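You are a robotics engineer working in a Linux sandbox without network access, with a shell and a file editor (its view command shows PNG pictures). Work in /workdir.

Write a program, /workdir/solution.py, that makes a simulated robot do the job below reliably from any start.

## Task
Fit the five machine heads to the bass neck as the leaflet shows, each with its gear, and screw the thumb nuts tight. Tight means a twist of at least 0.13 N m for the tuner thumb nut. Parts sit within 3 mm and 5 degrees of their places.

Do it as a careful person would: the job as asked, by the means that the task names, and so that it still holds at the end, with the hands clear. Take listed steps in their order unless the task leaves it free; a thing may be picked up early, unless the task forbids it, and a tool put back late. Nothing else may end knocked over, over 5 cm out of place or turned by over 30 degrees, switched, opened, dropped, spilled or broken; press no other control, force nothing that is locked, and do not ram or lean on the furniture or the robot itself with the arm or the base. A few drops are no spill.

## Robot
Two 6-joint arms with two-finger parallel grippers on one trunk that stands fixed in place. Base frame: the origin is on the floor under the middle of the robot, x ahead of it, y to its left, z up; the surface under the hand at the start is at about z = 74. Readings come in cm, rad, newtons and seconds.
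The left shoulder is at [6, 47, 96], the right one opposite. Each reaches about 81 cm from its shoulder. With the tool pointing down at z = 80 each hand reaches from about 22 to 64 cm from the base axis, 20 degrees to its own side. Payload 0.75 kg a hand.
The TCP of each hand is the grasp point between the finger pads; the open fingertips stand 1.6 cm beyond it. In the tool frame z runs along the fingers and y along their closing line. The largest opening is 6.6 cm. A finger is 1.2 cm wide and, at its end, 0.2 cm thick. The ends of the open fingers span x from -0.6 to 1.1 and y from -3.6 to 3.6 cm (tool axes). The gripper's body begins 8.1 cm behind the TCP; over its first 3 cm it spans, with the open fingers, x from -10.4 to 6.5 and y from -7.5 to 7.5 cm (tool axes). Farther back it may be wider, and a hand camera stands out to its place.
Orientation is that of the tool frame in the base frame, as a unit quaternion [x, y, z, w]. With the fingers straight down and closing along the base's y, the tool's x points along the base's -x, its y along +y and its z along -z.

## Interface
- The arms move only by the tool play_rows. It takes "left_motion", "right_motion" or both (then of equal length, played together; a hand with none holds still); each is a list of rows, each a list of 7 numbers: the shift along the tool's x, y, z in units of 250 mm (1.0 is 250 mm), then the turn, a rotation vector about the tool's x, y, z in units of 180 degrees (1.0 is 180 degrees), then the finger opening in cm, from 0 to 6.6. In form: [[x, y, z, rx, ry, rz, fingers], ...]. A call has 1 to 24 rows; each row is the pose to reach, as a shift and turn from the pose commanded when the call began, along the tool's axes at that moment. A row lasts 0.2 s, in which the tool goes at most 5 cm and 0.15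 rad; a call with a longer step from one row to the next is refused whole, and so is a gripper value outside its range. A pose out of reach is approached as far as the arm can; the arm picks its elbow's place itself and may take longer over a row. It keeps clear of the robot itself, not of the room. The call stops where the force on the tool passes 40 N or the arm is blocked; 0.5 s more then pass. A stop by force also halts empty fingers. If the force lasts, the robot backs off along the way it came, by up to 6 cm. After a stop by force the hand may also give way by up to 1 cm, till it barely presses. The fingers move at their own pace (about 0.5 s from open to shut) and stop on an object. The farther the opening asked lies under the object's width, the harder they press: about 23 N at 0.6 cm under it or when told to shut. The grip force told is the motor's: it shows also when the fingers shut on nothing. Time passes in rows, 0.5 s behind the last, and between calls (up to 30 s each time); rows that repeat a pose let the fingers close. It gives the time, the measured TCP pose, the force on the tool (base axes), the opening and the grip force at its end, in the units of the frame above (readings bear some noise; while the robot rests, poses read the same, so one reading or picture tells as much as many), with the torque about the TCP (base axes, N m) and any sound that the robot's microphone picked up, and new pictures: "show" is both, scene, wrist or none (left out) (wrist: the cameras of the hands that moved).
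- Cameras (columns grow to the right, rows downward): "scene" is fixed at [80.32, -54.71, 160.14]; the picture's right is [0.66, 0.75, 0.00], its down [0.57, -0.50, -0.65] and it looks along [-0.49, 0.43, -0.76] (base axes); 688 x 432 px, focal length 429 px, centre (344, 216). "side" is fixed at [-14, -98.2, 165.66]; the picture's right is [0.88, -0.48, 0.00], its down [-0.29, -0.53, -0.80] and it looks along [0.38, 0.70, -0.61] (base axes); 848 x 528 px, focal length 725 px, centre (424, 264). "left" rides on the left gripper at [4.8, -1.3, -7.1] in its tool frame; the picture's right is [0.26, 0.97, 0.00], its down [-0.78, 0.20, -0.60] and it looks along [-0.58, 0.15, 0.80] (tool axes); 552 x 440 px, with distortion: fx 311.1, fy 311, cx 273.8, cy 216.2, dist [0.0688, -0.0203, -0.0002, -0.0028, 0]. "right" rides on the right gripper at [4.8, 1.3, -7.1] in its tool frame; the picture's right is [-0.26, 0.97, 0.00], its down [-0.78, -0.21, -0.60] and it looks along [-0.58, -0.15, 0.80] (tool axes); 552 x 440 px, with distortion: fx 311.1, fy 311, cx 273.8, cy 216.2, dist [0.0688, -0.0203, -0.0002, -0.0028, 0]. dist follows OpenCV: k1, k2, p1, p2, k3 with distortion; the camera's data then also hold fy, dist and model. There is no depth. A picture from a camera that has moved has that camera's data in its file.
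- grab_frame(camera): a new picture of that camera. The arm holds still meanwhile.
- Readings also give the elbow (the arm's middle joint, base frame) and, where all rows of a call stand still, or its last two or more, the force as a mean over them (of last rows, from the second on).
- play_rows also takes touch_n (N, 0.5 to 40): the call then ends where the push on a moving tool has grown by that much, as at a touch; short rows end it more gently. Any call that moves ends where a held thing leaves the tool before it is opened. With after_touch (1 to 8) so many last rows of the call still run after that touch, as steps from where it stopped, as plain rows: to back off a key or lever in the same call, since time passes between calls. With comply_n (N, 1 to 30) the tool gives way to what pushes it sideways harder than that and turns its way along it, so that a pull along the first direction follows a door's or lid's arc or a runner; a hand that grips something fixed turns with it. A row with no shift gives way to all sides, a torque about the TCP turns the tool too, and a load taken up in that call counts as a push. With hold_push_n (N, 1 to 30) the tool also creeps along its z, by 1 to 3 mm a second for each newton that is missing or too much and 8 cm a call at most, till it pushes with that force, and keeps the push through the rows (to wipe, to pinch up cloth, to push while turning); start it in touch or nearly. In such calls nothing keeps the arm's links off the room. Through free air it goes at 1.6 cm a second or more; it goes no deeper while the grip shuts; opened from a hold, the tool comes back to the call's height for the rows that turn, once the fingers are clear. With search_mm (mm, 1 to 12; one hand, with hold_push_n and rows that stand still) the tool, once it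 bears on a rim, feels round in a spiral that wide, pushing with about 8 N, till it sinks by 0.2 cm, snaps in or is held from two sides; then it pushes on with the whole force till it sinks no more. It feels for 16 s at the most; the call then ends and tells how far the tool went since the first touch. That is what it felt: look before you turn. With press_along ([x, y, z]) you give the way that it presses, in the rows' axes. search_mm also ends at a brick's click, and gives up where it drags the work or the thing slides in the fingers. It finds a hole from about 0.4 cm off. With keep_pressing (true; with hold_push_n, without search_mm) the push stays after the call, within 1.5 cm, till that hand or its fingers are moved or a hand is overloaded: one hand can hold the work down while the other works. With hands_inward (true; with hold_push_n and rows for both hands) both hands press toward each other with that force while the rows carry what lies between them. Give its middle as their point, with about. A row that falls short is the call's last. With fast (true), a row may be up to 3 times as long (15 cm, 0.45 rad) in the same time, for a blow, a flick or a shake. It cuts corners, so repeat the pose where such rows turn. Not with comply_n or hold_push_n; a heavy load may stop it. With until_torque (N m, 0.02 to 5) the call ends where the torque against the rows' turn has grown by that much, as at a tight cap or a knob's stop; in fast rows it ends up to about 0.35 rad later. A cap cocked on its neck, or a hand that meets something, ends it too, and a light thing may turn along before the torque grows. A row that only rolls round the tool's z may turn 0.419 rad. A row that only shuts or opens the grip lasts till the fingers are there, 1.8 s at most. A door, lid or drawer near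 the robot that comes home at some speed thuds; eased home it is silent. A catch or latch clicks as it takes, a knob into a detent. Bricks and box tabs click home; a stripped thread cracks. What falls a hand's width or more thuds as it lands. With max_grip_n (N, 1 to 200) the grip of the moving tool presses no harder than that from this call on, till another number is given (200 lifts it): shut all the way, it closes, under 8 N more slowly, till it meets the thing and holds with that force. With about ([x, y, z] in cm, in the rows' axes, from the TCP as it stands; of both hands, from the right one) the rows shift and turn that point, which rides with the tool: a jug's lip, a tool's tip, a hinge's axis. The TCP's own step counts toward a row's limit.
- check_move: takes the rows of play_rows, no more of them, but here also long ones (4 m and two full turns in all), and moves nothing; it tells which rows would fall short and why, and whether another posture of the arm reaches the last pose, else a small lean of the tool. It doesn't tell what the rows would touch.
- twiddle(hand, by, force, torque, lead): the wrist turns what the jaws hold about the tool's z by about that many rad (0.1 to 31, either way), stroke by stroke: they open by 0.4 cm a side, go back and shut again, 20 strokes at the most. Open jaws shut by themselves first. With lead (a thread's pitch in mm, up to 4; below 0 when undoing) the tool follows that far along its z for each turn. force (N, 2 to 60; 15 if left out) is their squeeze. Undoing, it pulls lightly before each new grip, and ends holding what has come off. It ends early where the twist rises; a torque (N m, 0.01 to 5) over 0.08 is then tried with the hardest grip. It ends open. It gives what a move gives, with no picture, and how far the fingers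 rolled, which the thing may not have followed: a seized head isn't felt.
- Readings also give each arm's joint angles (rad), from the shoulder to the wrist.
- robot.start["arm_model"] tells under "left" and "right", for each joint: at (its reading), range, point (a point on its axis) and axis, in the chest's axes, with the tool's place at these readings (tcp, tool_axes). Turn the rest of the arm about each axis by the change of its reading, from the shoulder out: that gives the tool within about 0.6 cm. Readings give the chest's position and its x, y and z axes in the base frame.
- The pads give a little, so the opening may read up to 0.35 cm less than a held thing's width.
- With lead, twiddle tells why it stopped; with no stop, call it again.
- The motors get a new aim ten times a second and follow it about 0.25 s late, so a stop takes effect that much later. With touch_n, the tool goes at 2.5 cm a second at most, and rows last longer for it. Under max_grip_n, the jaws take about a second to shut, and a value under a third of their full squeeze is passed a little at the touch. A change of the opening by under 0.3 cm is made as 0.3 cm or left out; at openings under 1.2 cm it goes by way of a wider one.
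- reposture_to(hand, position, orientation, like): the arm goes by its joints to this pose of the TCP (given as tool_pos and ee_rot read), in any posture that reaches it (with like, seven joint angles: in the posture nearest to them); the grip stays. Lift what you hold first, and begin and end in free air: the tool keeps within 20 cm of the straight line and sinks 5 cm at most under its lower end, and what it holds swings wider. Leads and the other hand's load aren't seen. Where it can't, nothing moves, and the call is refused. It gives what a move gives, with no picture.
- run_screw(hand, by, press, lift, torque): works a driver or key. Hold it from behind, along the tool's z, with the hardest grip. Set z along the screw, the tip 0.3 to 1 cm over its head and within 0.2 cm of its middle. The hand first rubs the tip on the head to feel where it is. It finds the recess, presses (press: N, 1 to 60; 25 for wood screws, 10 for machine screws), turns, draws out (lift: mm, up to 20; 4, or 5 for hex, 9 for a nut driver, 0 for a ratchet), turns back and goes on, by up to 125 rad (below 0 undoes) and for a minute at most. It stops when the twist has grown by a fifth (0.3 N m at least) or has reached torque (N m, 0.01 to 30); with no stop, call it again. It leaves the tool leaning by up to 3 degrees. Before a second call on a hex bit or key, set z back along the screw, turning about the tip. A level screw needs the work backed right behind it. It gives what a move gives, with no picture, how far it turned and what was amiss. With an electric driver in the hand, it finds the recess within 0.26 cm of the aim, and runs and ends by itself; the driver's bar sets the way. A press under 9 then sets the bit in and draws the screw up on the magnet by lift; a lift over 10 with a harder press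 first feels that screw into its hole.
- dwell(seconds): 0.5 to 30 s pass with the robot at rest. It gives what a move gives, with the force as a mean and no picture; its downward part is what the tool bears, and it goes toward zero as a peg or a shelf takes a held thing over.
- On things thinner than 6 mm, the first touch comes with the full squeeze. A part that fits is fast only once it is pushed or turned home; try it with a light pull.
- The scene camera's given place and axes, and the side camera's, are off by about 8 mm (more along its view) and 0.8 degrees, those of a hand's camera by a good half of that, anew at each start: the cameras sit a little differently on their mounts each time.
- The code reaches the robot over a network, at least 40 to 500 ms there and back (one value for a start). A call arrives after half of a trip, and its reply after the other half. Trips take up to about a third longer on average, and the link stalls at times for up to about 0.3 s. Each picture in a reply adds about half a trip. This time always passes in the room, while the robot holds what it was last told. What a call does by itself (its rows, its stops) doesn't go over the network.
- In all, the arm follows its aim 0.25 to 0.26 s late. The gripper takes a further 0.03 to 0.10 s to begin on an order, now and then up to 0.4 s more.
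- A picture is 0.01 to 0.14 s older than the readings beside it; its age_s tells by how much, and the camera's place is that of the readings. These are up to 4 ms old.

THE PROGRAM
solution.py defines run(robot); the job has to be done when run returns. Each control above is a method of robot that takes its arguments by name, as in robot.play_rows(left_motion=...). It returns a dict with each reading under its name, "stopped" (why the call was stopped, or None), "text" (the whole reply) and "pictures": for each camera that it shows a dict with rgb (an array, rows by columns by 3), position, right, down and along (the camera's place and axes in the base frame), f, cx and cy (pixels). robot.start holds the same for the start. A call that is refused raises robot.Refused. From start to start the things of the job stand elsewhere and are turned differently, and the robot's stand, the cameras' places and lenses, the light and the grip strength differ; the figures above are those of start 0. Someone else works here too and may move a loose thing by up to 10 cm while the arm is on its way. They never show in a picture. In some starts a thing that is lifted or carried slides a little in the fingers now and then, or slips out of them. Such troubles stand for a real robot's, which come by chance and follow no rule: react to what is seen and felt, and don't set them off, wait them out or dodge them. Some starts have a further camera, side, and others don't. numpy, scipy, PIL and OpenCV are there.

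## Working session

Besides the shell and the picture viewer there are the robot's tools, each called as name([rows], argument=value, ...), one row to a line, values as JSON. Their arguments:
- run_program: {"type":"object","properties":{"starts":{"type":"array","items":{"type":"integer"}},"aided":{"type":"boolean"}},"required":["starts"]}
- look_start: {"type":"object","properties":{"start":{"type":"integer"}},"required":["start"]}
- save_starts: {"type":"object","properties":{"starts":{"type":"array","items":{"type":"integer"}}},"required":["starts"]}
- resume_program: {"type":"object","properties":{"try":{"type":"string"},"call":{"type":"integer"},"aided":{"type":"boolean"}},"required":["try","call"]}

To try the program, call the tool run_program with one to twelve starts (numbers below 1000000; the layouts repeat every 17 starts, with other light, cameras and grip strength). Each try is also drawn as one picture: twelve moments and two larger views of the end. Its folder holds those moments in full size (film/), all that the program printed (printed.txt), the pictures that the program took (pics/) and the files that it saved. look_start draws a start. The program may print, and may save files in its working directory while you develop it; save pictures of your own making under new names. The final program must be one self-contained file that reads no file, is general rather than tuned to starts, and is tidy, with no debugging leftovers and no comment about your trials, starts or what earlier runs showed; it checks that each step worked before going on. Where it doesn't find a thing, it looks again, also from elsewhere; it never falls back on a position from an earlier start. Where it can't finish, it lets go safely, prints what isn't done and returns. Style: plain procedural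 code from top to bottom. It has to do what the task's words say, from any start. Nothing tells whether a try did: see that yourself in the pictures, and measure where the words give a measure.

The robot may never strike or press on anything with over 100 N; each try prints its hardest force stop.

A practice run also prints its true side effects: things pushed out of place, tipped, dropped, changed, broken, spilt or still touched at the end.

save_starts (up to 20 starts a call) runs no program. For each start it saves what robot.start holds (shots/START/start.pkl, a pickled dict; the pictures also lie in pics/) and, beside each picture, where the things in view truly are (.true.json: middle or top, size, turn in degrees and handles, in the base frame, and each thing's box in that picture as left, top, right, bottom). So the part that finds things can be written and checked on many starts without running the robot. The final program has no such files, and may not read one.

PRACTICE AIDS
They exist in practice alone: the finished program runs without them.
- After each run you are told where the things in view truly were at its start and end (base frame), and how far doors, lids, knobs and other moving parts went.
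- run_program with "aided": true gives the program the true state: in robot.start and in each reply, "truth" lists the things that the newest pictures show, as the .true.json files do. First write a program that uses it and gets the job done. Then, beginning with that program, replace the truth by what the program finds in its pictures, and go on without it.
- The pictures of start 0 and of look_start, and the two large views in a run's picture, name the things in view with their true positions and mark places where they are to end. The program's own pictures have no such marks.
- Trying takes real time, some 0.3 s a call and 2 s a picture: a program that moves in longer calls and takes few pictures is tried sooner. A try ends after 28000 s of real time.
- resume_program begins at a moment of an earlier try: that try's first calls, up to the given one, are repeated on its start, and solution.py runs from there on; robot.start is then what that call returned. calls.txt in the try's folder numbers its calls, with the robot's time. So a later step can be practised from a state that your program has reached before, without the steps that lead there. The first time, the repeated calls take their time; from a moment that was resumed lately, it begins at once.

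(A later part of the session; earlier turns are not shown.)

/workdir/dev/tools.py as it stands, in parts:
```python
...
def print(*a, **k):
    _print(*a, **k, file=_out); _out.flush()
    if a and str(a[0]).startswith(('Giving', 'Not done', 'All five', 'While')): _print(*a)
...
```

```bash
cd /workdir && ls; ls exp dev runs | tr '\n' ' '; ls runs/042_start5 runs/042_start5/film; cat runs/042_start5/printed.txt | head -30; df -h . | tail -1
```

```text
dev
exp
old
pics
runs
shots
solution.py
src
start0
v
dev: Hs.pkl arm.py ba.pkl ba.py ba2.py base0.py build.py cal13.pkl feas.py fit0.py headfit.pkl init.py kin0.py kin1.py lib.py mock.py par.sh plot.py rect.py sheet.py show.py sub.py t1.py t2.py t3.py t_colours.py t_inspect.py t_survey.py tools.py vis0.py  exp: e1.py e10.py e11.py e12.py e13.py e14.py e15.py e16.py e17.py e18.py e19.py e2.py e20.py e21.py e22.py e3.py e4.py e5.py e6.py e7.py e8.py e9.py full.py  runs: 002_start1 003_start0 004_start0 005_start0 006_start0 006_start1 006_start2 006_start3 007_start0 007_start13 007_start3 008_start3 008_start9 009_start3 010_start9 011_start9 012_start9 013_start9 014_start9 015_start9 016_start9 017_start9 018_start9 019_start9 020_start9 021_start9 022_start0 022_start10 022_start12 022_start3 023_start0 023_start10 023_start12 023_start3 024_start10 024_start12 024_start15 025_start12 026_start15 027_start5 028_start15 029_start0 029_start5 029_start9 030_start0 030_start5 030_start9 031_start22 031_start9 032_start5 033_start5 034_start5 035_start5 036_start5 037_start5 038_start5 039_start5 040_start5 041_start5 042_start0 042_start1 042_start10 042_start14 042_start15 042_start2 042_start3 042_start5 042_start6 042_start7 042_start8 042_start9 runs/042_start5:
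calls.txt
cp_brass.pkl
cp_metal.pkl
cp_nut0.pkl
cp_nut1.pkl
cp_nut2.pkl
cp_nut3.pkl
cp_nut4.pkl
cp_over.pkl
film
film.png
log.pkl
out.txt
pics
printed.txt
solution.py

runs/042_start5/film:
00_0s.png
01_47s.png
02_124s.png
03_239s.png
04_460s.png
05_712s.png
06_983s.png
07_1221s.png
08_1671s.png
09_2056s.png
10_2664s.png
11_2852s.png
All five machine heads are on, each with its gear and a tight thumb nut.
/dev/vda        252G  4.7G   77G   6% /
```

View /workdir/start0/pics/000_side.png

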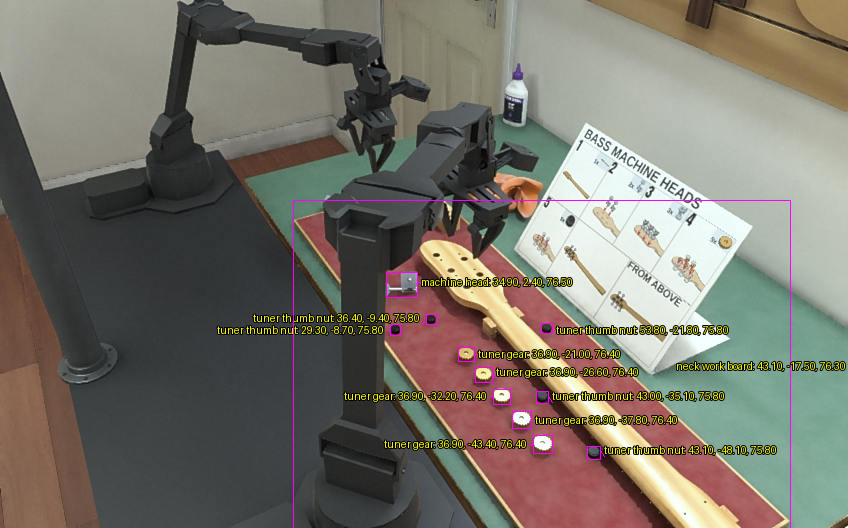

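```bash
cd /workdir && cat dev/t_inspect.py dev/par.sh; for s in 5 9 14 15; do echo == $s; grep -E "^(PLAN|SEAT|TIGHTEN|IN|CLEAR|Trying|And then|  !|checkpoint|Giving)" runs/042_start$s/out.txt | cut -c1-150; done | head -190
```

```text
exec(open('/workdir/dev/lib.py').read())
for run in sys.argv[2:]:
    st=int(run.split('start')[1]); t,B=truth(st)
    d=pickle.load(open('/workdir/runs/%s/log.pkl'%run,'rb')); job.arm=d['arm']; G={}
    for e in d['log']:
        if e['tag']=='inspect' and e['shape'] in sys.argv[1].split(',') and 'H' in e: G.setdefault(e['n'],[]).append(e)
    for n,es in list(G.items())[:14]:
        sh=SH[es[0]['shape']]; V=[e['view'] for e in es]
        for v in V: v.rgb=cv2.imdecode(v.rgb,1)
        job.parts=[SimpleNamespace(shape=SH[a],T=T,seat=s) for a,T,s in es[0]['parts']]
        me=min((p for p in job.parts if p.shape is sh),key=lambda p:norm(middle_of(p)-apply(es[0]['H'],sh.middle)))
        T,q=locate(V,sh,middle_of(me),[me.T])
        if T is None: print(st,n,'none'); continue
        m=apply(T,sh.middle); p=min((p for p,_,_ in t[sh.look]),key=lambda p:norm(p-m)); T=right_way_up(V,sh,T)
        print(st,n,sh.look,m.round(1),'off',(m-p).round(2) if norm(m-p)<3 else '-','tilt %.0f'%np.degrees(np.arccos(T[2,2].clip(-1,1))),'q %.2f'%q,'vs old %.2f %.0f'%(norm(m-apply(es[0]['H'],sh.middle)),np.degrees(np.arccos(abs(T[:3,2]@es[0]['H'][:3,2]).clip(0,1)))),'' if plausible(me,T) else 'IMPLAUSIBLE',flush=True)
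#!/bin/bash
# usage: par.sh script arg prefix
export OMP_NUM_THREADS=1 OPENBLAS_NUM_THREADS=1
R=($(ls /workdir/runs | grep "^$3")); n=${#R[@]}; h=$(( (n+1)/2 ))
python3 /workdir/dev/$1 $2 ${R[@]:0:$h} > /tmp/a.txt 2>&1 &
python3 /workdir/dev/$1 $2 ${R[@]:$h} > /tmp/b.txt 2>&1; wait; cat /tmp/a.txt /tmp/b.txt
== 5
checkpoint over call 71 clock 140.9
CLEAR? [-11.1   6.7  75.8] 0.2007163956531912 0.2007163956531912
PLAN 77 t183 machine head 0 right stud 46.0 [-14.1  17.1  77.6] tilt 56.0 [ 6.1 17.4 79.2] 1.22 q 0.69
IN machine head after 0 [-0.06 -0.29  2.77]
SEAT machine head 0 [ 0.09 -0.03  0.1 ] [-0.8 -0.5  0.1] q 0.71
PLAN 117 t274 machine head 1 left stud and worm 10.0 [ 8.8 33.  78.7] tilt 13.0 [ 6.1 11.6 79.2] 0.05 q 0.72
IN machine head after 0 [ 0.06 -0.02  2.57]
SEAT machine head 1 [0.04 0.   0.01] [-0.1 -0.2  0.2] q 0.75
PLAN 152 t334 machine head 2 left stud 20.0 [ 1.3 35.2 77.6] tilt 58.0 [ 1.9  9.6 79.2] 0.78 q 0.72
IN machine head after 0 [-0.03 -0.04  2.46]
SEAT machine head 2 [-0.02  0.03  0.04] [ 0.2  0.2 -3.4] q 0.73
PLAN 189 t406 machine head 3 left stud and worm 20.0 [13.6 54.1 76.9] tilt 40.0 [ 1.9 15.4 79.2] 0.23 q 0.63
IN machine head after 1 [-0.07  0.03  2.62]
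SEAT machine head 3 [-0.03  0.04  0.06] [-1.1 -0.5 -0.1] q 0.80
PLAN 231 t486 machine head 4 left stud -10.0 [-7.6 60.3 76.3] tilt 57.0 [ 1.9 21.2 79.2] 0.75 q 0.61
IN machine head after 3 [-0.08  0.17  2.76]
SEAT machine head 4 [ 0.03 -0.02  0.01] [ 0.3 -0.1 -3.4] q 0.77
checkpoint metal call 283 clock 580.4
PLAN 292 t608 gear 0 right rim -20.0 [-6.2 -3.5 76.1] tilt 0.0 [ 6.2 17.4 80.2] 0.12 q 0.85
IN gear after 0 [ 0.   -0.13  0.13]
SEAT gear 0 [-0.06 -0.    0.06] [-2.4 -0.1 -0.7] q 0.89
PLAN 323 t667 gear 1 right rim -10.0 [-6.2 -9.1 76.1] tilt 0.0 [ 6.1 11.6 80.2] 0.03 q 0.88
IN gear after 0 [ 0.05 -0.07 -0.08]
SEAT gear 1 [-0.03  0.03  0.07] [ 0.2  1.4 -0.2] q 0.78
PLAN 355 t725 gear 2 right rim 0.0 [ -6.2 -14.7  76.1] tilt 0.0 [ 1.9  9.6 80.2] 0.0 q 0.92
IN gear after 0 [-0.14 -0.2   0.03]
SEAT gear 2 [ 0.07 -0.04  0.04] [-2.9  0.8 -0.3] q 0.70
PLAN 385 t787 gear 3 right rim -10.0 [ -6.1 -20.3  76.1] tilt 0.0 [ 1.9 15.4 80.2] 0.03 q 0.88
IN gear after 0 [ 0.03 -0.11  0.06]
SEAT gear 3 [ 0.07 -0.03  0.07] [-0.   2.9 -0.2] q 0.86
PLAN 418 t853 gear 4 right rim 20.0 [ -6.1 -25.9  76.1] tilt 0.0 [ 1.9 21.1 80.2] 0.13 q 0.93
IN gear after 0 [ 0.11 -0.16 -0.06]
SEAT gear 4 [ 0.07 -0.21  0.79] [-3.9  1.1 -0.7] q 0.89
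Trying again: the gear doesn't sit right
PLAN 450 t927 gear 4 left rim 0.0 [ 2.  21.  80.1] tilt 0.0 [ 1.9 21.1 80.2] 0.0 q 0.82
IN gear after 0 [-0.01  0.05  0.12]
SEAT gear 4 [0.03 0.01 0.06] [-1.4  0.1  0. ] q 0.82
checkpoint brass call 476 clock 971.1
PLAN 484 t994 thumb nut 0 right top 0.0 [ 9.3  0.1 75.3] tilt 0.0 [-13.5  16.   75.3] 2.35 q 0.89
PLAN 512 t1066 thumb nut 0 left rim 0.0 [-13.3  16.2  75.3] tilt 0.0 [ 6.2 17.4 80.6] 0.0 q 0.89
IN thumb nut after 0 [ 0.01  0.03 -0.05]
SEAT thumb nut 0 [-0.02 -0.08  0.41] [ 0.6  0.5 -0.2] q 0.81
TIGHTEN 554 t1152 0 left lean 0.0 half 0.79 cost 0.00
SEAT thumb nut 0 [-0.05 -0.11  0.04] [-3.4  6.5  0.1] q 0.74
checkpoint nut0 call 640 clock 1389.5
PLAN 648 t1414 thumb nut 1 right rim -10.0 [-11.1   6.6  75.3] tilt 0.0 [ 6.1 11.6 80.6] 0.03 q 0.88
IN thumb nut after 1 [ 0.08 -0.05 -0.02]
SEAT thumb nut 1 [ 0.04 -0.09  0.43] [0.7 0.9 0.5] q 0.72
TIGHTEN 696 t1508 1 right lean -10.0 half 0.79 cost 0.02
SEAT thumb nut 1 [ 0.05 -0.05  0.02] [0.1 1.5 1. ] q 0.82
checkpoint nut1 call 790 clock 1763.3
PLAN 796 t1777 thumb nut 2 right rim 0.0 [-11.7  -2.   75.3] tilt 0.0 [ 1.9  9.6 80.6] 0.0 q 0.90
IN thumb nut after 0 [ 0.08  0.04 -0.11]
SEAT thumb nut 2 [ 0.21 -0.02  0.43] [ 0.5  0.  -0.4] q 0.74
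TIGHTEN 837 t1856 2 right lean 0.0 half 0.79 cost 0.00
SEAT thumb nut 2 [0.25 0.01 0.01] [ 0.7 -0.6 -0.6] q 0.74
checkpoint nut2 call 929 clock 2108.3
PLAN 938 t2133 thumb nut 3 right rim -10.0 [ -1.1 -10.4  75.3] tilt 0.0 [ 1.9 15.4 80.6] 0.03 q 0.91
IN thumb nut after 1 [ 0.07  0.13 -0.07]
SEAT thumb nut 3 [0.25 0.02 0.43] [-0.5 -1.3 -1.2] q 0.83
TIGHTEN 986 t2230 3 left lean 0.0 half 0.79 cost 0.00
SEAT thumb nut 3 [ 0.17  0.08 -0.  ] [ 0.2 -0.9 -0.1] q 0.80
checkpoint nut3 call 1081 clock 2492.7
PLAN 1089 t2515 thumb nut 4 right rim -28.0 [-10.  -27.8  75.3] tilt 0.0 [ 1.9 21.1 80.6] 0.35 q 0.89
IN thumb nut after 0 [ 0.12  0.1  -0.2 ]
SEAT thumb nut 4 [0.16 0.15 0.42] [-0.9  1.2 -0.1] q 0.76
TIGHTEN 1130 t2600 4 left lean 0.0 half 0.79 cost 0.00
SEAT thumb nut 4 [0.08 0.22 0.03] [ 0.1 -0.2  0.1] q 0.74
checkpoint nut4 call 1217 clock 2844.1
== 9
checkpoint over call 71 clock 158.4
CLEAR? [-6.7 10.5 75.7] 0.21033244023472553 1.4436451915227395
CLEAR? [-5.   2.2 75.8] 0.21332730734829317 0.21332730734829317
CLEAR? [11.9  7.2 75.7] inf inf
PLAN 105 t271 machine head 0 left stud 10.0 [11.9 34.7 78.7] tilt 1.0 [-7.7 21.  77.5] 2.47 q 0.73
PLAN 129 t318 machine head 0 right stud 41.0 [-7.5 21.1 77.6] tilt 57.0 [ 6.1 17.4 79.2] 1.11 q 0.71
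IN machine head after 6 [-0.02 -0.21  2.52]
SEAT machine head 0 [0.15 0.03 0.1 ] [-1.8 -1.4 -0.4] q 0.73
PLAN 213 t464 machine head 1 left post 0.0 [-5.6 32.2 77.6] tilt 57.0 [-7.3 10.1 77.5] 1.8 q 0.71
Trying again: the machine head has turned in the fingers
PLAN 238 t535 machine head 1 left stud -10.0 [11.9 41.9 78.7] tilt 1.0 [-8.7  8.4 77.5] 2.23 q 0.69
PLAN 264 t601 machine head 1 right stud 28.0 [-8.3  8.4 77.5] tilt 57.0 [ 6.1 11.6 79.2] 0.87 q 0.71
IN machine head after 1 [ 0.01 -0.07  2.62]
SEAT machine head 1 [ 0.07 -0.04  0.08] [ 0.5 -0.8 -1.6] q 0.74
PLAN 311 t696 machine head 2 left stud 28.0 [-10.4  23.2  77.7] tilt 58.0 [ 1.9  9.7 79.2] 0.85 q 0.58
IN machine head after 1 [0.   0.02 2.75]
SEAT machine head 2 [-0.05 -0.02  0.07] [-2.  -2.1  0.5] q 0.74
PLAN 354 t780 machine head 3 left stud 41.0 [12.5 59.5 76.2] tilt 58.0 [ 1.9 15.5 79.2] 1.11 q 0.57
IN machine head after 0 [-0.05  0.15  2.73]
SEAT machine head 3 [-0.02 -0.02  0.1 ] [ 1.2 -0.2 -0.7] q 0.78
PLAN 389 t860 machine head 4 left stud -10.0 [-6.6 59.8 76.3] tilt 57.0 [ 1.9 21.3 79.2] 0.75 q 0.63
IN machine head after 0 [-0.05  0.04  2.61]
SEAT machine head 4 [-0.02  0.    0.07] [ 0.  -0.4 -2.6] q 0.76
checkpoint metal call 423 clock 923.5
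PLAN 432 t948 gear 0 right rim 41.0 [-6.3 -3.5 76.1] tilt 0.0 [ 6.2 17.4 80.2] 0.53 q 0.77
Trying again: the gear no longer lies where it was seen
PLAN 444 t974 gear 0 right rim 41.0 [-6.2 -9.1 76.1] tilt 0.0 [ 6.2 17.4 80.2] 0.53 q 0.73
IN gear after 0 [ 0.   -0.12 -0.08]
SEAT gear 0 [-0.19  0.14 -0.06] [-0.5 -0.5  0.3] q 0.68
PLAN 478 t1039 gear 1 right rim -28.0 [ -6.2 -14.7  76.1] tilt 0.0 [ 6.1 11.6 80.2] 0.24 q 0.84
IN gear after 0 [-0.08 -0.06 -0.11]
SEAT gear 1 [-0.08  0.02  0.09] [-4.3  0.3 -0.8] q 0.86
PLAN 516 t1112 gear 2 right rim 10.0 [-6.2 -3.5 76.1] tilt 0.0 [ 1.8  9.7 80.2] 0.09 q 0.79
IN gear after 0 [0.03 0.07 0.09]
SEAT gear 2 [0.04 0.03 0.05] [-0.   1.2 -0.3] q 0.79
PLAN 547 t1175 gear 3 right rim -28.0 [ -6.2 -20.3  76.1] tilt 0.0 [ 1.8 15.5 80.2] 0.24 q 0.85
IN gear after 1 [-0.07 -0.12  0.04]
SEAT gear 3 [ 0.03 -0.03  0.01] [-5.2  0.3 -0.1] q 0.82
PLAN 586 t1254 gear 4 right rim -41.0 [ -6.1 -26.   76.1] tilt 0.0 [ 1.8 21.3 80.2] 0.56 q 0.80
IN gear after 0 [0.05 0.06 0.13]
SEAT gear 4 [-0.02 -0.11  0.11] [-4.5  0.3  0.2] q 0.60
checkpoint brass call 614 clock 1310.3
PLAN 620 t1323 thumb nut 0 right top 19.0 [11.7  7.3 75.3] tilt 0.0 [-13.5  16.   75.3] 4.14 q 0.88
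PLAN 645 t1375 thumb nut 0 left rim -28.0 [-13.5  15.9  75.3] tilt 0.0 [ 6.2 17.4 80.6] 0.24 q 0.89
IN thumb nut after 0 [ 0.05 -0.17 -0.3 ]
SEAT thumb nut 0 [-0.18  0.17  0.57] [1.1 0.3 0.8] q 0.72
TIGHTEN 685 t1459 0 left lean -28.0 half 0.79 cost 0.12
SEAT thumb nut 0 [-0.18  0.07  0.02] [-0.  -0.4 -0.5] q 0.86
checkpoint nut0 call 780 clock 1739.5
PLAN 788 t1767 thumb nut 1 right rim -41.0 [-5.   2.3 75.3] tilt 0.0 [ 6.1 11.6 80.6] 0.61 q 0.90
IN thumb nut after 0 [0.09 0.08 0.08]
SEAT thumb nut 1 [-0.19  0.13  0.57] [1.6 2.4 0. ] q 0.62
TIGHTEN 825 t1844 1 right lean -41.0 half 0.79 cost 0.36
SEAT thumb nut 1 [-0.1   0.06  0.05] [0.8 2.1 0.3] q 0.81
checkpoint nut1 call 914 clock 2091.8
Trying again: the left hand's camera can't get a view
PLAN 922 t2113 thumb nut 2 right rim -20.0 [-13.5  -7.9  75.3] tilt 0.0 [ 1.8  9.7 80.6] 0.12 q 0.90
IN thumb nut after 1 [ 0.06  0.   -0.05]
SEAT thumb nut 2 [ 0.15 -0.    0.38] [ 0.2 -0.  -0.6] q 0.77
TIGHTEN 970 t2210 2 right lean -20.0 half 0.79 cost 0.06
SEAT thumb nut 2 [0.15 0.06 0.02] [ 0.4  0.5 -0.6] q 0.78
checkpoint nut2 call 1059 clock 2455.5
Trying again: the left hand's camera can't get a view
PLAN 1066 t2474 thumb nut 3 right rim -41.0 [-10.2 -32.5  75.3] tilt 0.0 [ 1.8 15.5 80.6] 0.58 q 0.88
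IN thumb nut after 0 [ 0.14  0.11 -0.05]
SEAT thumb nut 3 [0.09 0.04 0.42] [0.4 1.  0.6] q 0.81
TIGHTEN 1106 t2555 3 left lean -20.0 half 0.79 cost 0.06
SEAT thumb nut 3 [0.14 0.05 0.05] [-0.3 -0.2 -0.7] q 0.84
checkpoint nut3 call 1196 clock 2818.3
Trying again: the left hand's camera can't get a view
PLAN 1231 t2909 thumb nut 4 right rim -10.0 [  8.3 -14.9  75.3] tilt 0.0 [-10.5  -2.   75.3] 1.7 q 0.90
PLAN 1255 t2956 thumb nut 4 left rim -35.0 [-10.6  -1.9  75.3] tilt 0.0 [ 1.8 21.3 80.6] 0.64 q 0.91
Trying again: the thumb nut doesn't go in
PLAN 1387 t3152 thumb nut 4 left rim -10.0 [-13.6  10.   75.3] tilt 0.0 [ 1.8 21.3 80.6] 0.03 q 0.90
IN thumb nut after 0 [ 0.12 -0.12 -0.23]
SEAT thumb nut 4 [ 0.13 -0.01  0.41] [1.  0.9 0.1] q 0.73
TIGHTEN 1425 t3239 4 left lean -10.0 half 0.79 cost 0.02
SEAT thumb nut 4 [0.11 0.03 0.03] [ 0.1 -0.2 -0.1] q 0.80
checkpoint nut4 call 1515 clock 3497.8
== 14
checkpoint over call 71 clock 141.9
CLEAR? [10.9  5.2 75.8] inf inf
PLAN 78 t186 machine head 0 right stud 41.0 [-9.5 23.3 77.7] tilt 57.0 [ 6.1 17.4 79.2] 1.09 q 0.85
IN machine head after 4 [ 0.16 -0.22  2.49]
SEAT machine head 0 [ 0.17  0.04 -0.  ] [-1.  -0.9  1.6] q 0.73
PLAN 145 t300 machine head 1 left stud and worm 35.0 [-0.3 35.4 78.5] tilt 3.0 [ 6.1 11.6 79.2] 0.5 q 0.84
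IN machine head after 0 [0.06 0.07 2.74]
SEAT machine head 1 [ 0.05 -0.    0.12] [ 0.5  0.5 -0.2] q 0.81
PLAN 180 t363 machine head 2 left stud -28.0 [16.3 38.7 78.5] tilt 3.0 [ 1.9  9.6 79.2] 0.83 q 0.77
Trying again: the machine head doesn't go in
PLAN 255 t480 machine head 2 left stud -28.0 [-7.3 15.5 77.6] tilt 58.0 [ 1.9  9.6 79.2] 0.87 q 0.79
IN machine head after 3 [-0.1   0.11  2.71]
SEAT machine head 2 [-0.11  0.03  0.11] [ 0.2 -0.6 -1.8] q 0.78
Trying again: no machine head lies where one was seen
PLAN 315 t589 machine head 3 left stud 20.0 [-14.8  46.   77.6] tilt 56.0 [ 2.  15.4 79.2] 0.77 q 0.81
IN machine head after 0 [-0.04  0.01  2.44]
SEAT machine head 3 [-0.08 -0.01  0.11] [ 0.6 -0.3 -2.3] q 0.80
PLAN 354 t667 machine head 4 left stud and worm 0.0 [-1.5 53.8 77.2] tilt 20.0 [ 2.  21.2 79.2] 0.6 q 0.75
IN machine head after 1 [-0.02 -0.06  2.67]
SEAT machine head 4 [-0.05  0.05  0.11] [-0.9 -1.4  0.1] q 0.84
checkpoint metal call 393 clock 733.5
PLAN 402 t758 gear 0 right rim 41.0 [-6.2 -3.5 76.1] tilt 0.0 [ 6.3 17.4 80.2] 0.52 q 0.87
IN gear after 0 [0.06 0.06 0.09]
SEAT gear 0 [-0.05 -0.    0.09] [-0.3  0.1  0.2] q 0.86
PLAN 433 t823 gear 1 right rim -28.0 [-6.2 -9.1 76.1] tilt 0.0 [ 6.2 11.6 80.2] 0.24 q 0.93
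IN gear after 0 [-0.09 -0.13 -0.13]
SEAT gear 1 [-0.01 -0.01  0.07] [-0.1  1.1 -0. ] q 0.88
PLAN 463 t884 gear 2 right rim 10.0 [ -6.3 -14.7  76.1] tilt 0.0 [ 1.9  9.7 80.2] 0.07 q 0.93
IN gear after 0 [ 0.13  0.04 -0.07]
SEAT gear 2 [ 0.15 -0.04  0.07] [0.4 0.  0.1] q 0.80
PLAN 496 t944 gear 3 right rim 28.0 [ -6.3 -20.3  76.1] tilt 0.0 [ 1.9 15.4 80.2] 0.24 q 0.93
IN gear after 0 [0.13 0.06 0.15]
SEAT gear 3 [ 0.15 -0.02  0.49] [4.9 1.7 0. ] q 0.61
Trying again: the gear doesn't sit right
PLAN 537 t1029 gear 4 right rim -41.0 [ -6.3 -25.9  76.1] tilt 0.0 [ 1.9 21.3 80.2] 0.54 q 0.89
IN gear after 0 [ 0.03 -0.06 -0.14]
SEAT gear 4 [ 0.13 -0.   -0.01] [-3.9  1.2 -0.1] q 0.69
checkpoint brass call 565 clock 1080.3
PLAN 571 t1092 thumb nut 0 right top 20.0 [11.   5.2 75.3] tilt 0.0 [-13.5  22.   75.3] 3.69 q 0.88
```

```bash
cd /workdir && time dev/par.sh t_inspect.py metal,black 042_ 2>&1 | tail -80 | cut -c1-170
```

```text
15 570 black [-4.9  6.6 75.8] off [0.   0.03 0.01] tilt 0 q 0.90 vs old 0.01 3 
15 706 black [-10.    4.9  75.8] off [0.02 0.07 0.01] tilt 0 q 0.88 vs old 0.01 2 
15 843 black [-11.6 -22.5  75.8] off [-0.04  0.05  0.04] tilt 0 q 0.90 vs old 0.01 3 
15 983 black [-17.6 -19.6  74.8] off [ 0.2  -0.07 -0.15] tilt 87 q 0.81 vs old 0.00 0 
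15 990 black [ -0.8 -31.   75.9] off [-0.07  0.02  0.1 ] tilt 0 q 0.81 vs old 0.01 8 
15 1126 black [-17.6 -19.5  74.8] off [ 0.17 -0.04 -0.11] tilt 88 q 0.82 vs old 0.06 10 
2 76 black [-5.7  4.  75.9] off [-0.13  0.07  0.08] tilt 0 q 0.89 vs old 0.01 5 
2 102 metal [-13.2  23.   77. ] off [-0.88 -1.04  0.53] tilt 57 q 0.85 vs old 0.00 0 
2 139 metal [-8.8 30.9 76.9] off [ 1.28 -0.56  0.44] tilt 57 q 0.82 vs old 0.01 0 
2 163 metal [-11.8  22.1  77. ] off [ 0.46 -1.9   0.49] tilt 58 q 0.82 vs old 0.02 0 
2 214 metal [ 6.8 35.7 77. ] off [0.66 1.2  0.47] tilt 57 q 0.72 vs old 0.01 0 
2 262 metal [-11.8  55.3  76. ] off [-1.39  0.28  0.18] tilt 78 q 0.78 vs old 0.04 0 
2 269 metal [ 5.4 60.3 75.6] off [-1.31  0.29  0.43] tilt 57 q 0.82 vs old 0.01 0 
2 309 metal [-11.9  55.3  76.1] off [-1.47  0.34  0.27] tilt 78 q 0.74 vs old 0.04 0 
2 509 black [-10.5  16.   75.9] off - tilt 0 q 0.89 vs old 0.02 3 
2 646 black [-0.7  0.4 75.9] off [-0.08  0.04  0.06] tilt 0 q 0.78 vs old 0.01 6 
2 787 black [11.9 -5.8 75.8] off [-0.13  0.   -0.04] tilt 0 q 0.89 vs old 0.01 3 
2 941 black [-11.   10.5  75.9] off - tilt 0 q 0.00 vs old 3.52 80 
2 949 black [-15.7  18.   75.8] off - tilt 0 q 0.00 vs old 2.53 60 
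2 957 black [-13.8  15.2  78.6] off - tilt 85 q 0.58 vs old 0.02 0 IMPLAUSIBLE
3 81 metal [-12.   11.   76.9] off [ 0.2  -1.33  0.44] tilt 57 q 0.90 vs old 0.00 0 
3 157 metal [10.5 33.6 78.8] off [1.16 0.12 0.93] tilt 0 q 0.91 vs old 0.01 0 
3 183 metal [-12.   22.   76.9] off - tilt 57 q 0.92 vs old 0.01 0 
3 218 metal [10.4 40.9 78.9] off [1.13 0.15 0.98] tilt 0 q 0.87 vs old 0.01 0 
3 241 metal [-9.1 27.9 76.8] off - tilt 58 q 0.86 vs old 0.01 0 
3 276 metal [-8.9 10.  77. ] off - tilt 58 q 0.79 vs old 0.01 0 
5 77 metal [-15.5  17.7  76.6] off [ 0.34 -1.23  0.75] tilt 56 q 0.80 vs old 0.01 0 
5 117 metal [ 9.3 34.7 78.6] off [-0.88 -0.78  0.77] tilt 13 q 0.89 vs old 0.01 0 
5 152 metal [-0.3 35.  76.9] off [ 0.98 -0.89  0.41] tilt 58 q 0.88 vs old 0.00 0 
5 189 metal [12.6 55.3 76.1] off [-0.23 -1.05  0.95] tilt 40 q 0.82 vs old 0.02 0 
5 231 metal [-6.  60.6 75.7] off [-1.12  0.83  0.45] tilt 57 q 0.83 vs old 0.02 0 
5 484 black [ 9.3  0.1 75.8] off [ 0.02 -0.03  0.05] tilt 0 q 0.90 vs old 0.02 10 
5 512 black [-13.3  16.2  75.8] off - tilt 0 q 0.88 vs old 0.01 3 
5 648 black [-11.1   6.6  75.9] off [ 0.03 -0.06  0.06] tilt 0 q 0.87 vs old 0.00 4 
5 796 black [-11.7  -2.   75.9] off [ 0.05 -0.05  0.07] tilt 0 q 0.89 vs old 0.00 3 
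5 938 black [ -1.1 -10.4  75.9] off [ 0.08 -0.01  0.06] tilt 0 q 0.91 vs old 0.00 1 
5 1089 black [-10.  -27.8  75.9] off [0.08 0.   0.06] tilt 0 q 0.88 vs old 0.01 2 
6 79 metal [-15.9  27.9  76.8] off [-1.3  -0.6   0.35] tilt 60 q 0.79 vs old 0.01 0 
6 118 metal [ 2.3 38.7 76.9] off [-0.46 -1.22  0.42] tilt 57 q 0.78 vs old 0.01 0 
6 141 metal [-8.8 28.1 76.9] off - tilt 57 q 0.88 vs old 0.00 1 
6 181 metal [-9.5 40.8 76.9] off [ 0.8  -1.04  0.37] tilt 57 q 0.78 vs old 0.01 0 
6 203 metal [-9.  28.  76.9] off - tilt 57 q 0.83 vs old 0.02 0 
6 238 metal [-20.7   1.1  76.4] off - tilt 130 q 0.13 vs old 2.08 75 IMPLAUSIBLE
6 246 metal [-11.8  21.9  77. ] off - tilt 57 q 0.82 vs old 0.01 0 
6 307 metal [12.6 53.9 76.9] off [ 0.86  1.01 -0.6 ] tilt 63 q 0.85 vs old 0.01 0 
6 331 metal [-9.  28.  76.9] off - tilt 57 q 0.77 vs old 0.01 0 
6 397 metal [-7.6 55.7 75.9] off [ 0.39 -1.09  0.76] tilt 41 q 0.83 vs old 0.02 0 
6 460 metal [-9.  15.7 76.9] off - tilt 58 q 0.86 vs old 0.00 0 
6 486 metal [-9.6 16.2 76.9] off - tilt 58 q 0.86 vs old 0.01 0 
6 523 metal [-9.4 14.9 76.9] off - tilt 58 q 0.86 vs old 0.01 1 
7 87 black [-1.9  6.7 75.8] off [-0.02  0.04  0.04] tilt 0 q 0.82 vs old 0.00 3 
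7 112 metal [10.9 31.  78.6] off [-1.09 -0.26  0.8 ] tilt 9 q 0.86 vs old 0.01 0 
8 77 metal [-15.4  21.7  76.4] off [-0.68  0.98  0.65] tilt 34 q 0.90 vs old 0.01 0 
8 113 metal [-8.7 37.5 77.5] off [0.59 0.51 1.19] tilt 30 q 0.88 vs old 0.01 0 
8 139 metal [-8.7 16.  76.9] off - tilt 57 q 0.91 vs old 0.00 0 
8 199 metal [10.4 40.8 78.8] off [1.11 0.02 0.9 ] tilt 0 q 0.87 vs old 0.01 0 
8 283 metal [ 8.7 51.6 76.7] off [0.26 0.77 1.24] tilt 19 q 0.79 vs old 0.03 1 
8 317 metal [-11.8  28.3  76.9] off - tilt 58 q 0.82 vs old 0.01 0 
8 354 metal [-9.2 52.5 76.5] off [-1.   -0.86  0.73] tilt 57 q 0.86 vs old 0.01 0 
8 555 black [10.8 -0.3 75.9] off [ 0.   -0.03  0.07] tilt 0 q 0.89 vs old 0.11 8 
8 579 black [10.7 -0.3 75.9] off [-0.1   0.02  0.06] tilt 0 q 0.89 vs old 0.07 11 
8 604 black [-13.4  21.9  75.7] off - tilt 0 q 0.91 vs old 0.01 0 
8 800 black [-9.6  4.3 75.8] off [-0.    0.01  0.03] tilt 0 q 0.89 vs old 0.01 4 
8 940 black [-15.1  10.9  75.8] off [ 0.04  0.04 -0.01] tilt 0 q 0.89 vs old 0.01 4 
8 1074 black [-19.7  -3.1  74.6] off - tilt 0 q 0.00 vs old 3.39 61 
8 1081 black [ -5.2 -31.2  75.8] off [-0.02  0.02  0.05] tilt 0 q 0.89 vs old 0.01 5 
9 78 black [-6.8 10.5 75.8] off [ 0.03 -0.03 -0.02] tilt 0 q 0.88 vs old 0.01 3 
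9 105 metal [10.4 33.7 78.7] off [1.14 0.16 0.79] tilt 1 q 0.85 vs old 0.01 0 
9 129 metal [-8.8 22.2 77. ] off - tilt 57 q 0.84 vs old 0.01 0 
9 213 metal [-7.1 33.  77. ] off [ 0.24 -1.38  0.46] tilt 57 q 0.83 vs old 0.01 0 
9 238 metal [10.4 40.9 78.7] off [1.13 0.17 0.8 ] tilt 1 q 0.82 vs old 0.01 0 
9 264 metal [-8.7 10.  76.8] off - tilt 57 q 0.86 vs old 0.01 0 
9 311 metal [-9.1 22.2 77. ] off - tilt 57 q 0.77 vs old 0.02 0 
9 354 metal [13.9 58.6 75.5] off [-0.23  1.35  0.3 ] tilt 58 q 0.80 vs old 0.01 0 
9 389 metal [-4.9 59.7 75.6] off [-0.83  1.16  0.42] tilt 58 q 0.84 vs old 0.03 1 
9 620 black [11.7  7.2 75.9] off [-0.08  0.05  0.12] tilt 0 q 0.88 vs old 0.04 6 
9 645 black [-13.5  15.9  75.9] off - tilt 0 q 0.88 vs old 0.01 4 
9 788 black [-5.   2.3 75.8] off [-0.02 -0.01  0.01] tilt 0 q 0.89 vs old 0.01 1 
9 922 black [-13.5  -7.9  75.7] off - tilt 0 q 0.86 vs old 0.01 2 
9 1066 black [-10.2 -32.5  75.8] off [ 0.13 -0.02  0.04] tilt 0 q 0.87 vs old 0.00 3 
real	1m40.129s
user	3m14.209s
sys	0m1.099s
```

```bash
cd /workdir && cat > dev/t_firm.py <<'E'
import re,sys
for run in sys.argv[1:]:
    L=open('/workdir/runs/%s/out.txt'%run).read().split('\n'); cur=None
    for l in L:
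        if l.startswith('TIGHTEN'): print('\n'+run,l); cur=[]; n=0
        m=re.match(r'\s+stroke \d+ (\w+) a (\S+) Mz (\S+) w (\S+) g (\S+)',l)
        if m and cur is not None: cur.append((m[1],float(m[3]),float(m[4])))
        if l.startswith('   firm'):
            if n==0:
                idle=[c[1] for c in cur if c[0]=='idle']; run_=[c for c in cur[:-6] if c[0]=='grip']
                print('  idle',idle,'run Mz %.2f..%.2f w %.2f..%.2f'%(min(c[1] for c in run_),max(c[1] for c in run_),min(c[2] for c in run_),max(c[2] for c in run_)))
            n+=1
            print('   '+'/'.join('%d'%round(100*c[1]) for c in cur[-3:])+'|'+'/'.join('%d'%round(100*c[2]-100) for c in cur[-3:])+('*' if l.split()[1]!='0' else ''),end='')
        if l.startswith('SEAT'): cur=None
E
python3 dev/t_firm.py 042_start5 042_start9 042_start14 042_start15 | cut -c1-420
```

```text
042_start5 TIGHTEN 554 t1152 0 left lean 0.0 half 0.79 cost 0.00
  idle [0.1, 0.12, 0.11, 0.07] run Mz 0.09..0.22 w 1.58..1.60
   10/15/17|68/68/68   18/13/8|68/68/68   18/18/12|66/66/66   13/13/14|64/64/64   13/18/18|60/60/60   21/20/29|60/60/60*   45/33/23|60/68/64*   23/27/36|64/58/66*   36/29/38|66/58/66*
042_start5 TIGHTEN 696 t1508 1 right lean -10.0 half 0.79 cost 0.02
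  idle [0.12, 0.08, 0.09, 0.13] run Mz 0.08..0.17 w 1.60..1.60
   11/11/13|68/68/68   12/8/13|66/66/66   13/16/11|66/66/66   14/14/10|64/64/64   5/14/11|60/60/60   11/9/18|60/60/60   26/38/25|60/60/68*   15/41/26|64/60/68*   11/38/25|64/60/68*   12/35/32|64/60/66*
042_start5 TIGHTEN 837 t1856 2 right lean 0.0 half 0.79 cost 0.00
  idle [0.09, 0.09, 0.1, 0.1] run Mz 0.09..0.18 w 1.62..1.68
   14/13/14|60/60/60   12/14/12|60/60/60   9/11/11|60/60/60   16/11/15|60/60/60   15/14/14|60/60/60   13/13/18|60/60/60   11/20/40|60/60/60*   43/19/20|64/68/60*   33/24/12|64/68/58*   37/25/11|62/68/60*
042_start5 TIGHTEN 986 t2230 3 left lean 0.0 half 0.79 cost 0.00
  idle [0.09, 0.11, 0.12, 0.06] run Mz 0.08..0.24 w 1.58..1.68
   22/15/18|68/68/68*   16/14/17|68/68/68   18/22/9|66/66/66*   14/16/16|62/62/62   18/17/19|60/60/60   16/18/17|60/60/60   23/29/43|60/60/60*   38/21/37|66/66/60*   37/24/39|66/66/60*   41/19/35|66/66/60*
042_start5 TIGHTEN 1130 t2600 4 left lean 0.0 half 0.79 cost 0.00
  idle [0.08, 0.1, 0.16, 0.08] run Mz 0.06..0.22 w 1.60..1.68
   18/12/15|68/68/68   15/16/19|68/68/68   14/9/20|68/68/68   16/15/18|66/66/66   17/19/21|64/64/64*   17/20/24|60/60/60*   27/47/30|60/60/68*   22/43/30|64/60/68*
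042_start9 TIGHTEN 685 t1459 0 left lean -28.0 half 0.79 cost 0.12
  idle [0.12, 0.08, 0.08, 0.05] run Mz 0.11..0.17 w 1.57..1.60
   14/11/13|68/68/68   13/10/12|68/68/68   12/10/14|68/65/65   13/11/9|60/60/60   10/6/11|57/57/57   10/8/15|57/57/57   22/30/18|57/60/65*   10/32/31|65/57/65*   6/26/32|65/57/65*   14/28/34|65/57/65*
042_start9 TIGHTEN 825 t1844 1 right lean -41.0 half 0.79 cost 0.36
  idle [0.15, 0.08, 0.09, 0.08] run Mz 0.05..0.21 w 1.57..1.60
   12/14/11|68/68/68   12/8/11|68/68/68   15/14/19|65/65/65*   11/6/13|60/57/57   14/10/9|57/57/57   15/9/25|57/57/60*   26/9/17|62/65/57*   40/17/22|62/68/57*   30/15/17|62/68/57*
042_start9 TIGHTEN 970 t2210 2 right lean -20.0 half 0.79 cost 0.06
  idle [0.08, 0.08, 0.09, 0.1] run Mz 0.09..0.18 w 1.57..1.60
   9/13/11|68/68/68   9/15/12|68/68/68   10/14/12|68/68/68   11/13/11|60/60/60   12/10/15|57/57/57   18/25/30|60/57/60*   30/13/30|65/65/57*   36/15/28|65/68/57*   33/12/23|65/68/57*
042_start9 TIGHTEN 1106 t2555 3 left lean -20.0 half 0.79 cost 0.06
  idle [0.09, 0.09, 0.1, 0.05] run Mz 0.07..0.15 w 1.57..1.60
   11/9/15|68/68/68   12/11/12|68/68/68   9/9/12|65/65/65   7/8/12|60/60/60   13/8/11|57/57/57   14/9/30|57/57/57*   29/28/14|60/65/65*   13/24/16|60/65/65*   10/32/18|60/65/68*
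042_start9 TIGHTEN 1425 t3239 4 left lean -10.0 half 0.79 cost 0.02
  idle [0.06, 0.09, 0.05, 0.09] run Mz 0.06..0.15 w 1.57..1.60
   8/10/10|68/68/68   10/9/11|68/68/68   14/9/12|65/65/65   12/8/10|62/62/62   14/15/13|57/57/57   13/16/31|60/57/60*   35/25/13|62/68/60*   36/22/8|62/68/60*   41/23/9|60/68/60*
042_start14 TIGHTEN 639 t1231 0 left lean -28.0 half 0.79 cost 0.12
  idle [0.17, 0.12, 0.11, 0.15] run Mz 0.11..0.19 w 1.58..1.60
   13/10/16|69/69/69   10/9/13|69/69/69   10/12/10|68/68/68   12/12/16|66/66/66   11/11/18|60/60/60   13/24/31|58/58/60*   28/13/20|64/68/58*   31/13/18|63/69/58*   24/10/26|64/69/58*
042_start14 TIGHTEN 780 t1593 1 right lean -41.0 half 0.79 cost 0.34
  idle [0.12, 0.08, 0.11, 0.08] run Mz 0.02..0.23 w 1.58..1.60
   12/6/12|69/69/69   7/9/13|69/69/68   13/6/12|66/66/66   13/7/12|60/58/58   10/4/13|58/58/58   17/17/34|58/58/60*   29/18/14|64/57/51*   29/14/21|64/68/58*   21/31/9|58/61/44*
042_start14 TIGHTEN 916 t1959 2 right lean -20.0 half 0.79 cost 0.06
  idle [0.09, 0.09, 0.05, 0.12] run Mz 0.07..0.18 w 1.58..1.63
   8/11/13|69/69/69   12/12/12|69/69/69   8/6/12|68/68/68   10/13/13|66/66/66   10/10/13|60/60/60   16/25/31|58/58/61*   22/12/30|69/63/61*   23/6/36|68/66/60*   20/9/40|68/64/60*
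042_start14 TIGHTEN 1144 t2523 3 left lean -20.0 half 0.79 cost 0.06
  idle [0.13, 0.15, 0.12, 0.08] run Mz 0.10..0.17 w 1.58..1.60
   11/9/15|69/69/69   12/12/12|67/67/67   8/14/14|67/67/67   14/10/14|64/64/63   11/10/14|60/60/60   17/21/33|58/58/60*   33/17/12|63/67/60*   28/22/10|61/68/60*   37/18/12|61/69/60*
042_start14 TIGHTEN 1340 t3004 4 left lean 0.0 half 0.79 cost 0.00
  idle [0.09, 0.08, 0.12, 0.11] run Mz 0.09..0.19 w 1.58..1.60
   9/13/12|69/69/69   13/16/15|69/69/69   14/16/14|68/68/68   16/12/14|67/67/67   14/12/13|62/62/61   18/26/31|58/58/61*   30/17/33|68/66/61*   29/12/37|68/66/60*   36/15/32|68/66/60*
042_start15 TIGHTEN 610 t1247 0 right lean -41.0 half 0.79 cost 0.39
  idle [0.12, 0.11, 0.0, 0.06] run Mz 0.11..0.16 w 1.61..1.61
   13/4/11|67/67/67   11/8/12|67/67/69   13/7/14|65/65/65   9/9/12|61/61/61   9/4/12|58/58/58   13/17/34|61/61/65*   16/9/27|69/61/61*   21/6/33|67/63/61*   15/5/29|69/65/61*
042_start15 TIGHTEN 747 t1586 1 right lean -20.0 half 0.79 cost 0.10
  idle [0.09, 0.04, 0.09, 0.07] run Mz 0.07..0.18 w 1.61..1.61
   8/10/11|69/69/69   10/7/12|69/69/69   8/7/12|65/63/63   7/10/11|61/61/61   13/11/10|61/61/61   12/16/29|61/61/61*   22/12/24|67/65/58*   22/14/31|67/67/61*   23/12/20|67/67/61*
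042_start15 TIGHTEN 884 t1921 2 right lean -10.0 half 0.79 cost 0.02
  idle [0.05, 0.08, 0.07, 0.1] run Mz 0.07..0.15 w 1.61..1.61
   8/11/7|69/69/69   10/8/13|69/69/69   9/13/11|69/69/69   10/8/12|69/69/69   7/7/11|65/65/65   6/13/17|63/63/63   28/22/11|61/69/65*   24/26/13|61/69/65*   24/26/12|61/69/65*   24/29/14|61/69/65*
042_start15 TIGHTEN 1031 t2280 3 right lean -20.0 half 0.79 cost 0.07
  idle [0.09, 0.06, 0.09, 0.07] run Mz 0.10..0.15 w 1.61..1.61
   11/10/13|67/67/67   7/8/13|69/69/69   13/10/13|69/69/69   10/6/12|67/67/67   14/11/8|61/61/61   12/26/25|61/61/63*   17/9/24|69/65/61*   25/10/32|69/65/63*   30/4/32|69/65/61*
042_start15 TIGHTEN 1253 t2816 4 left lean -20.0 half 0.79 cost 0.06
  idle [0.12, 0.1, 0.1, 0.08] run Mz 0.04..0.17 w 1.61..1.61
   11/9/12|69/69/69   10/5/14|67/67/67   7/14/17|67/65/65   11/4/14|61/61/61   11/9/15|61/61/61   17/21/24|61/61/63*   22/10/28|69/65/61*   22/0/33|67/67/61*   22/10/26|65/67/61*
```

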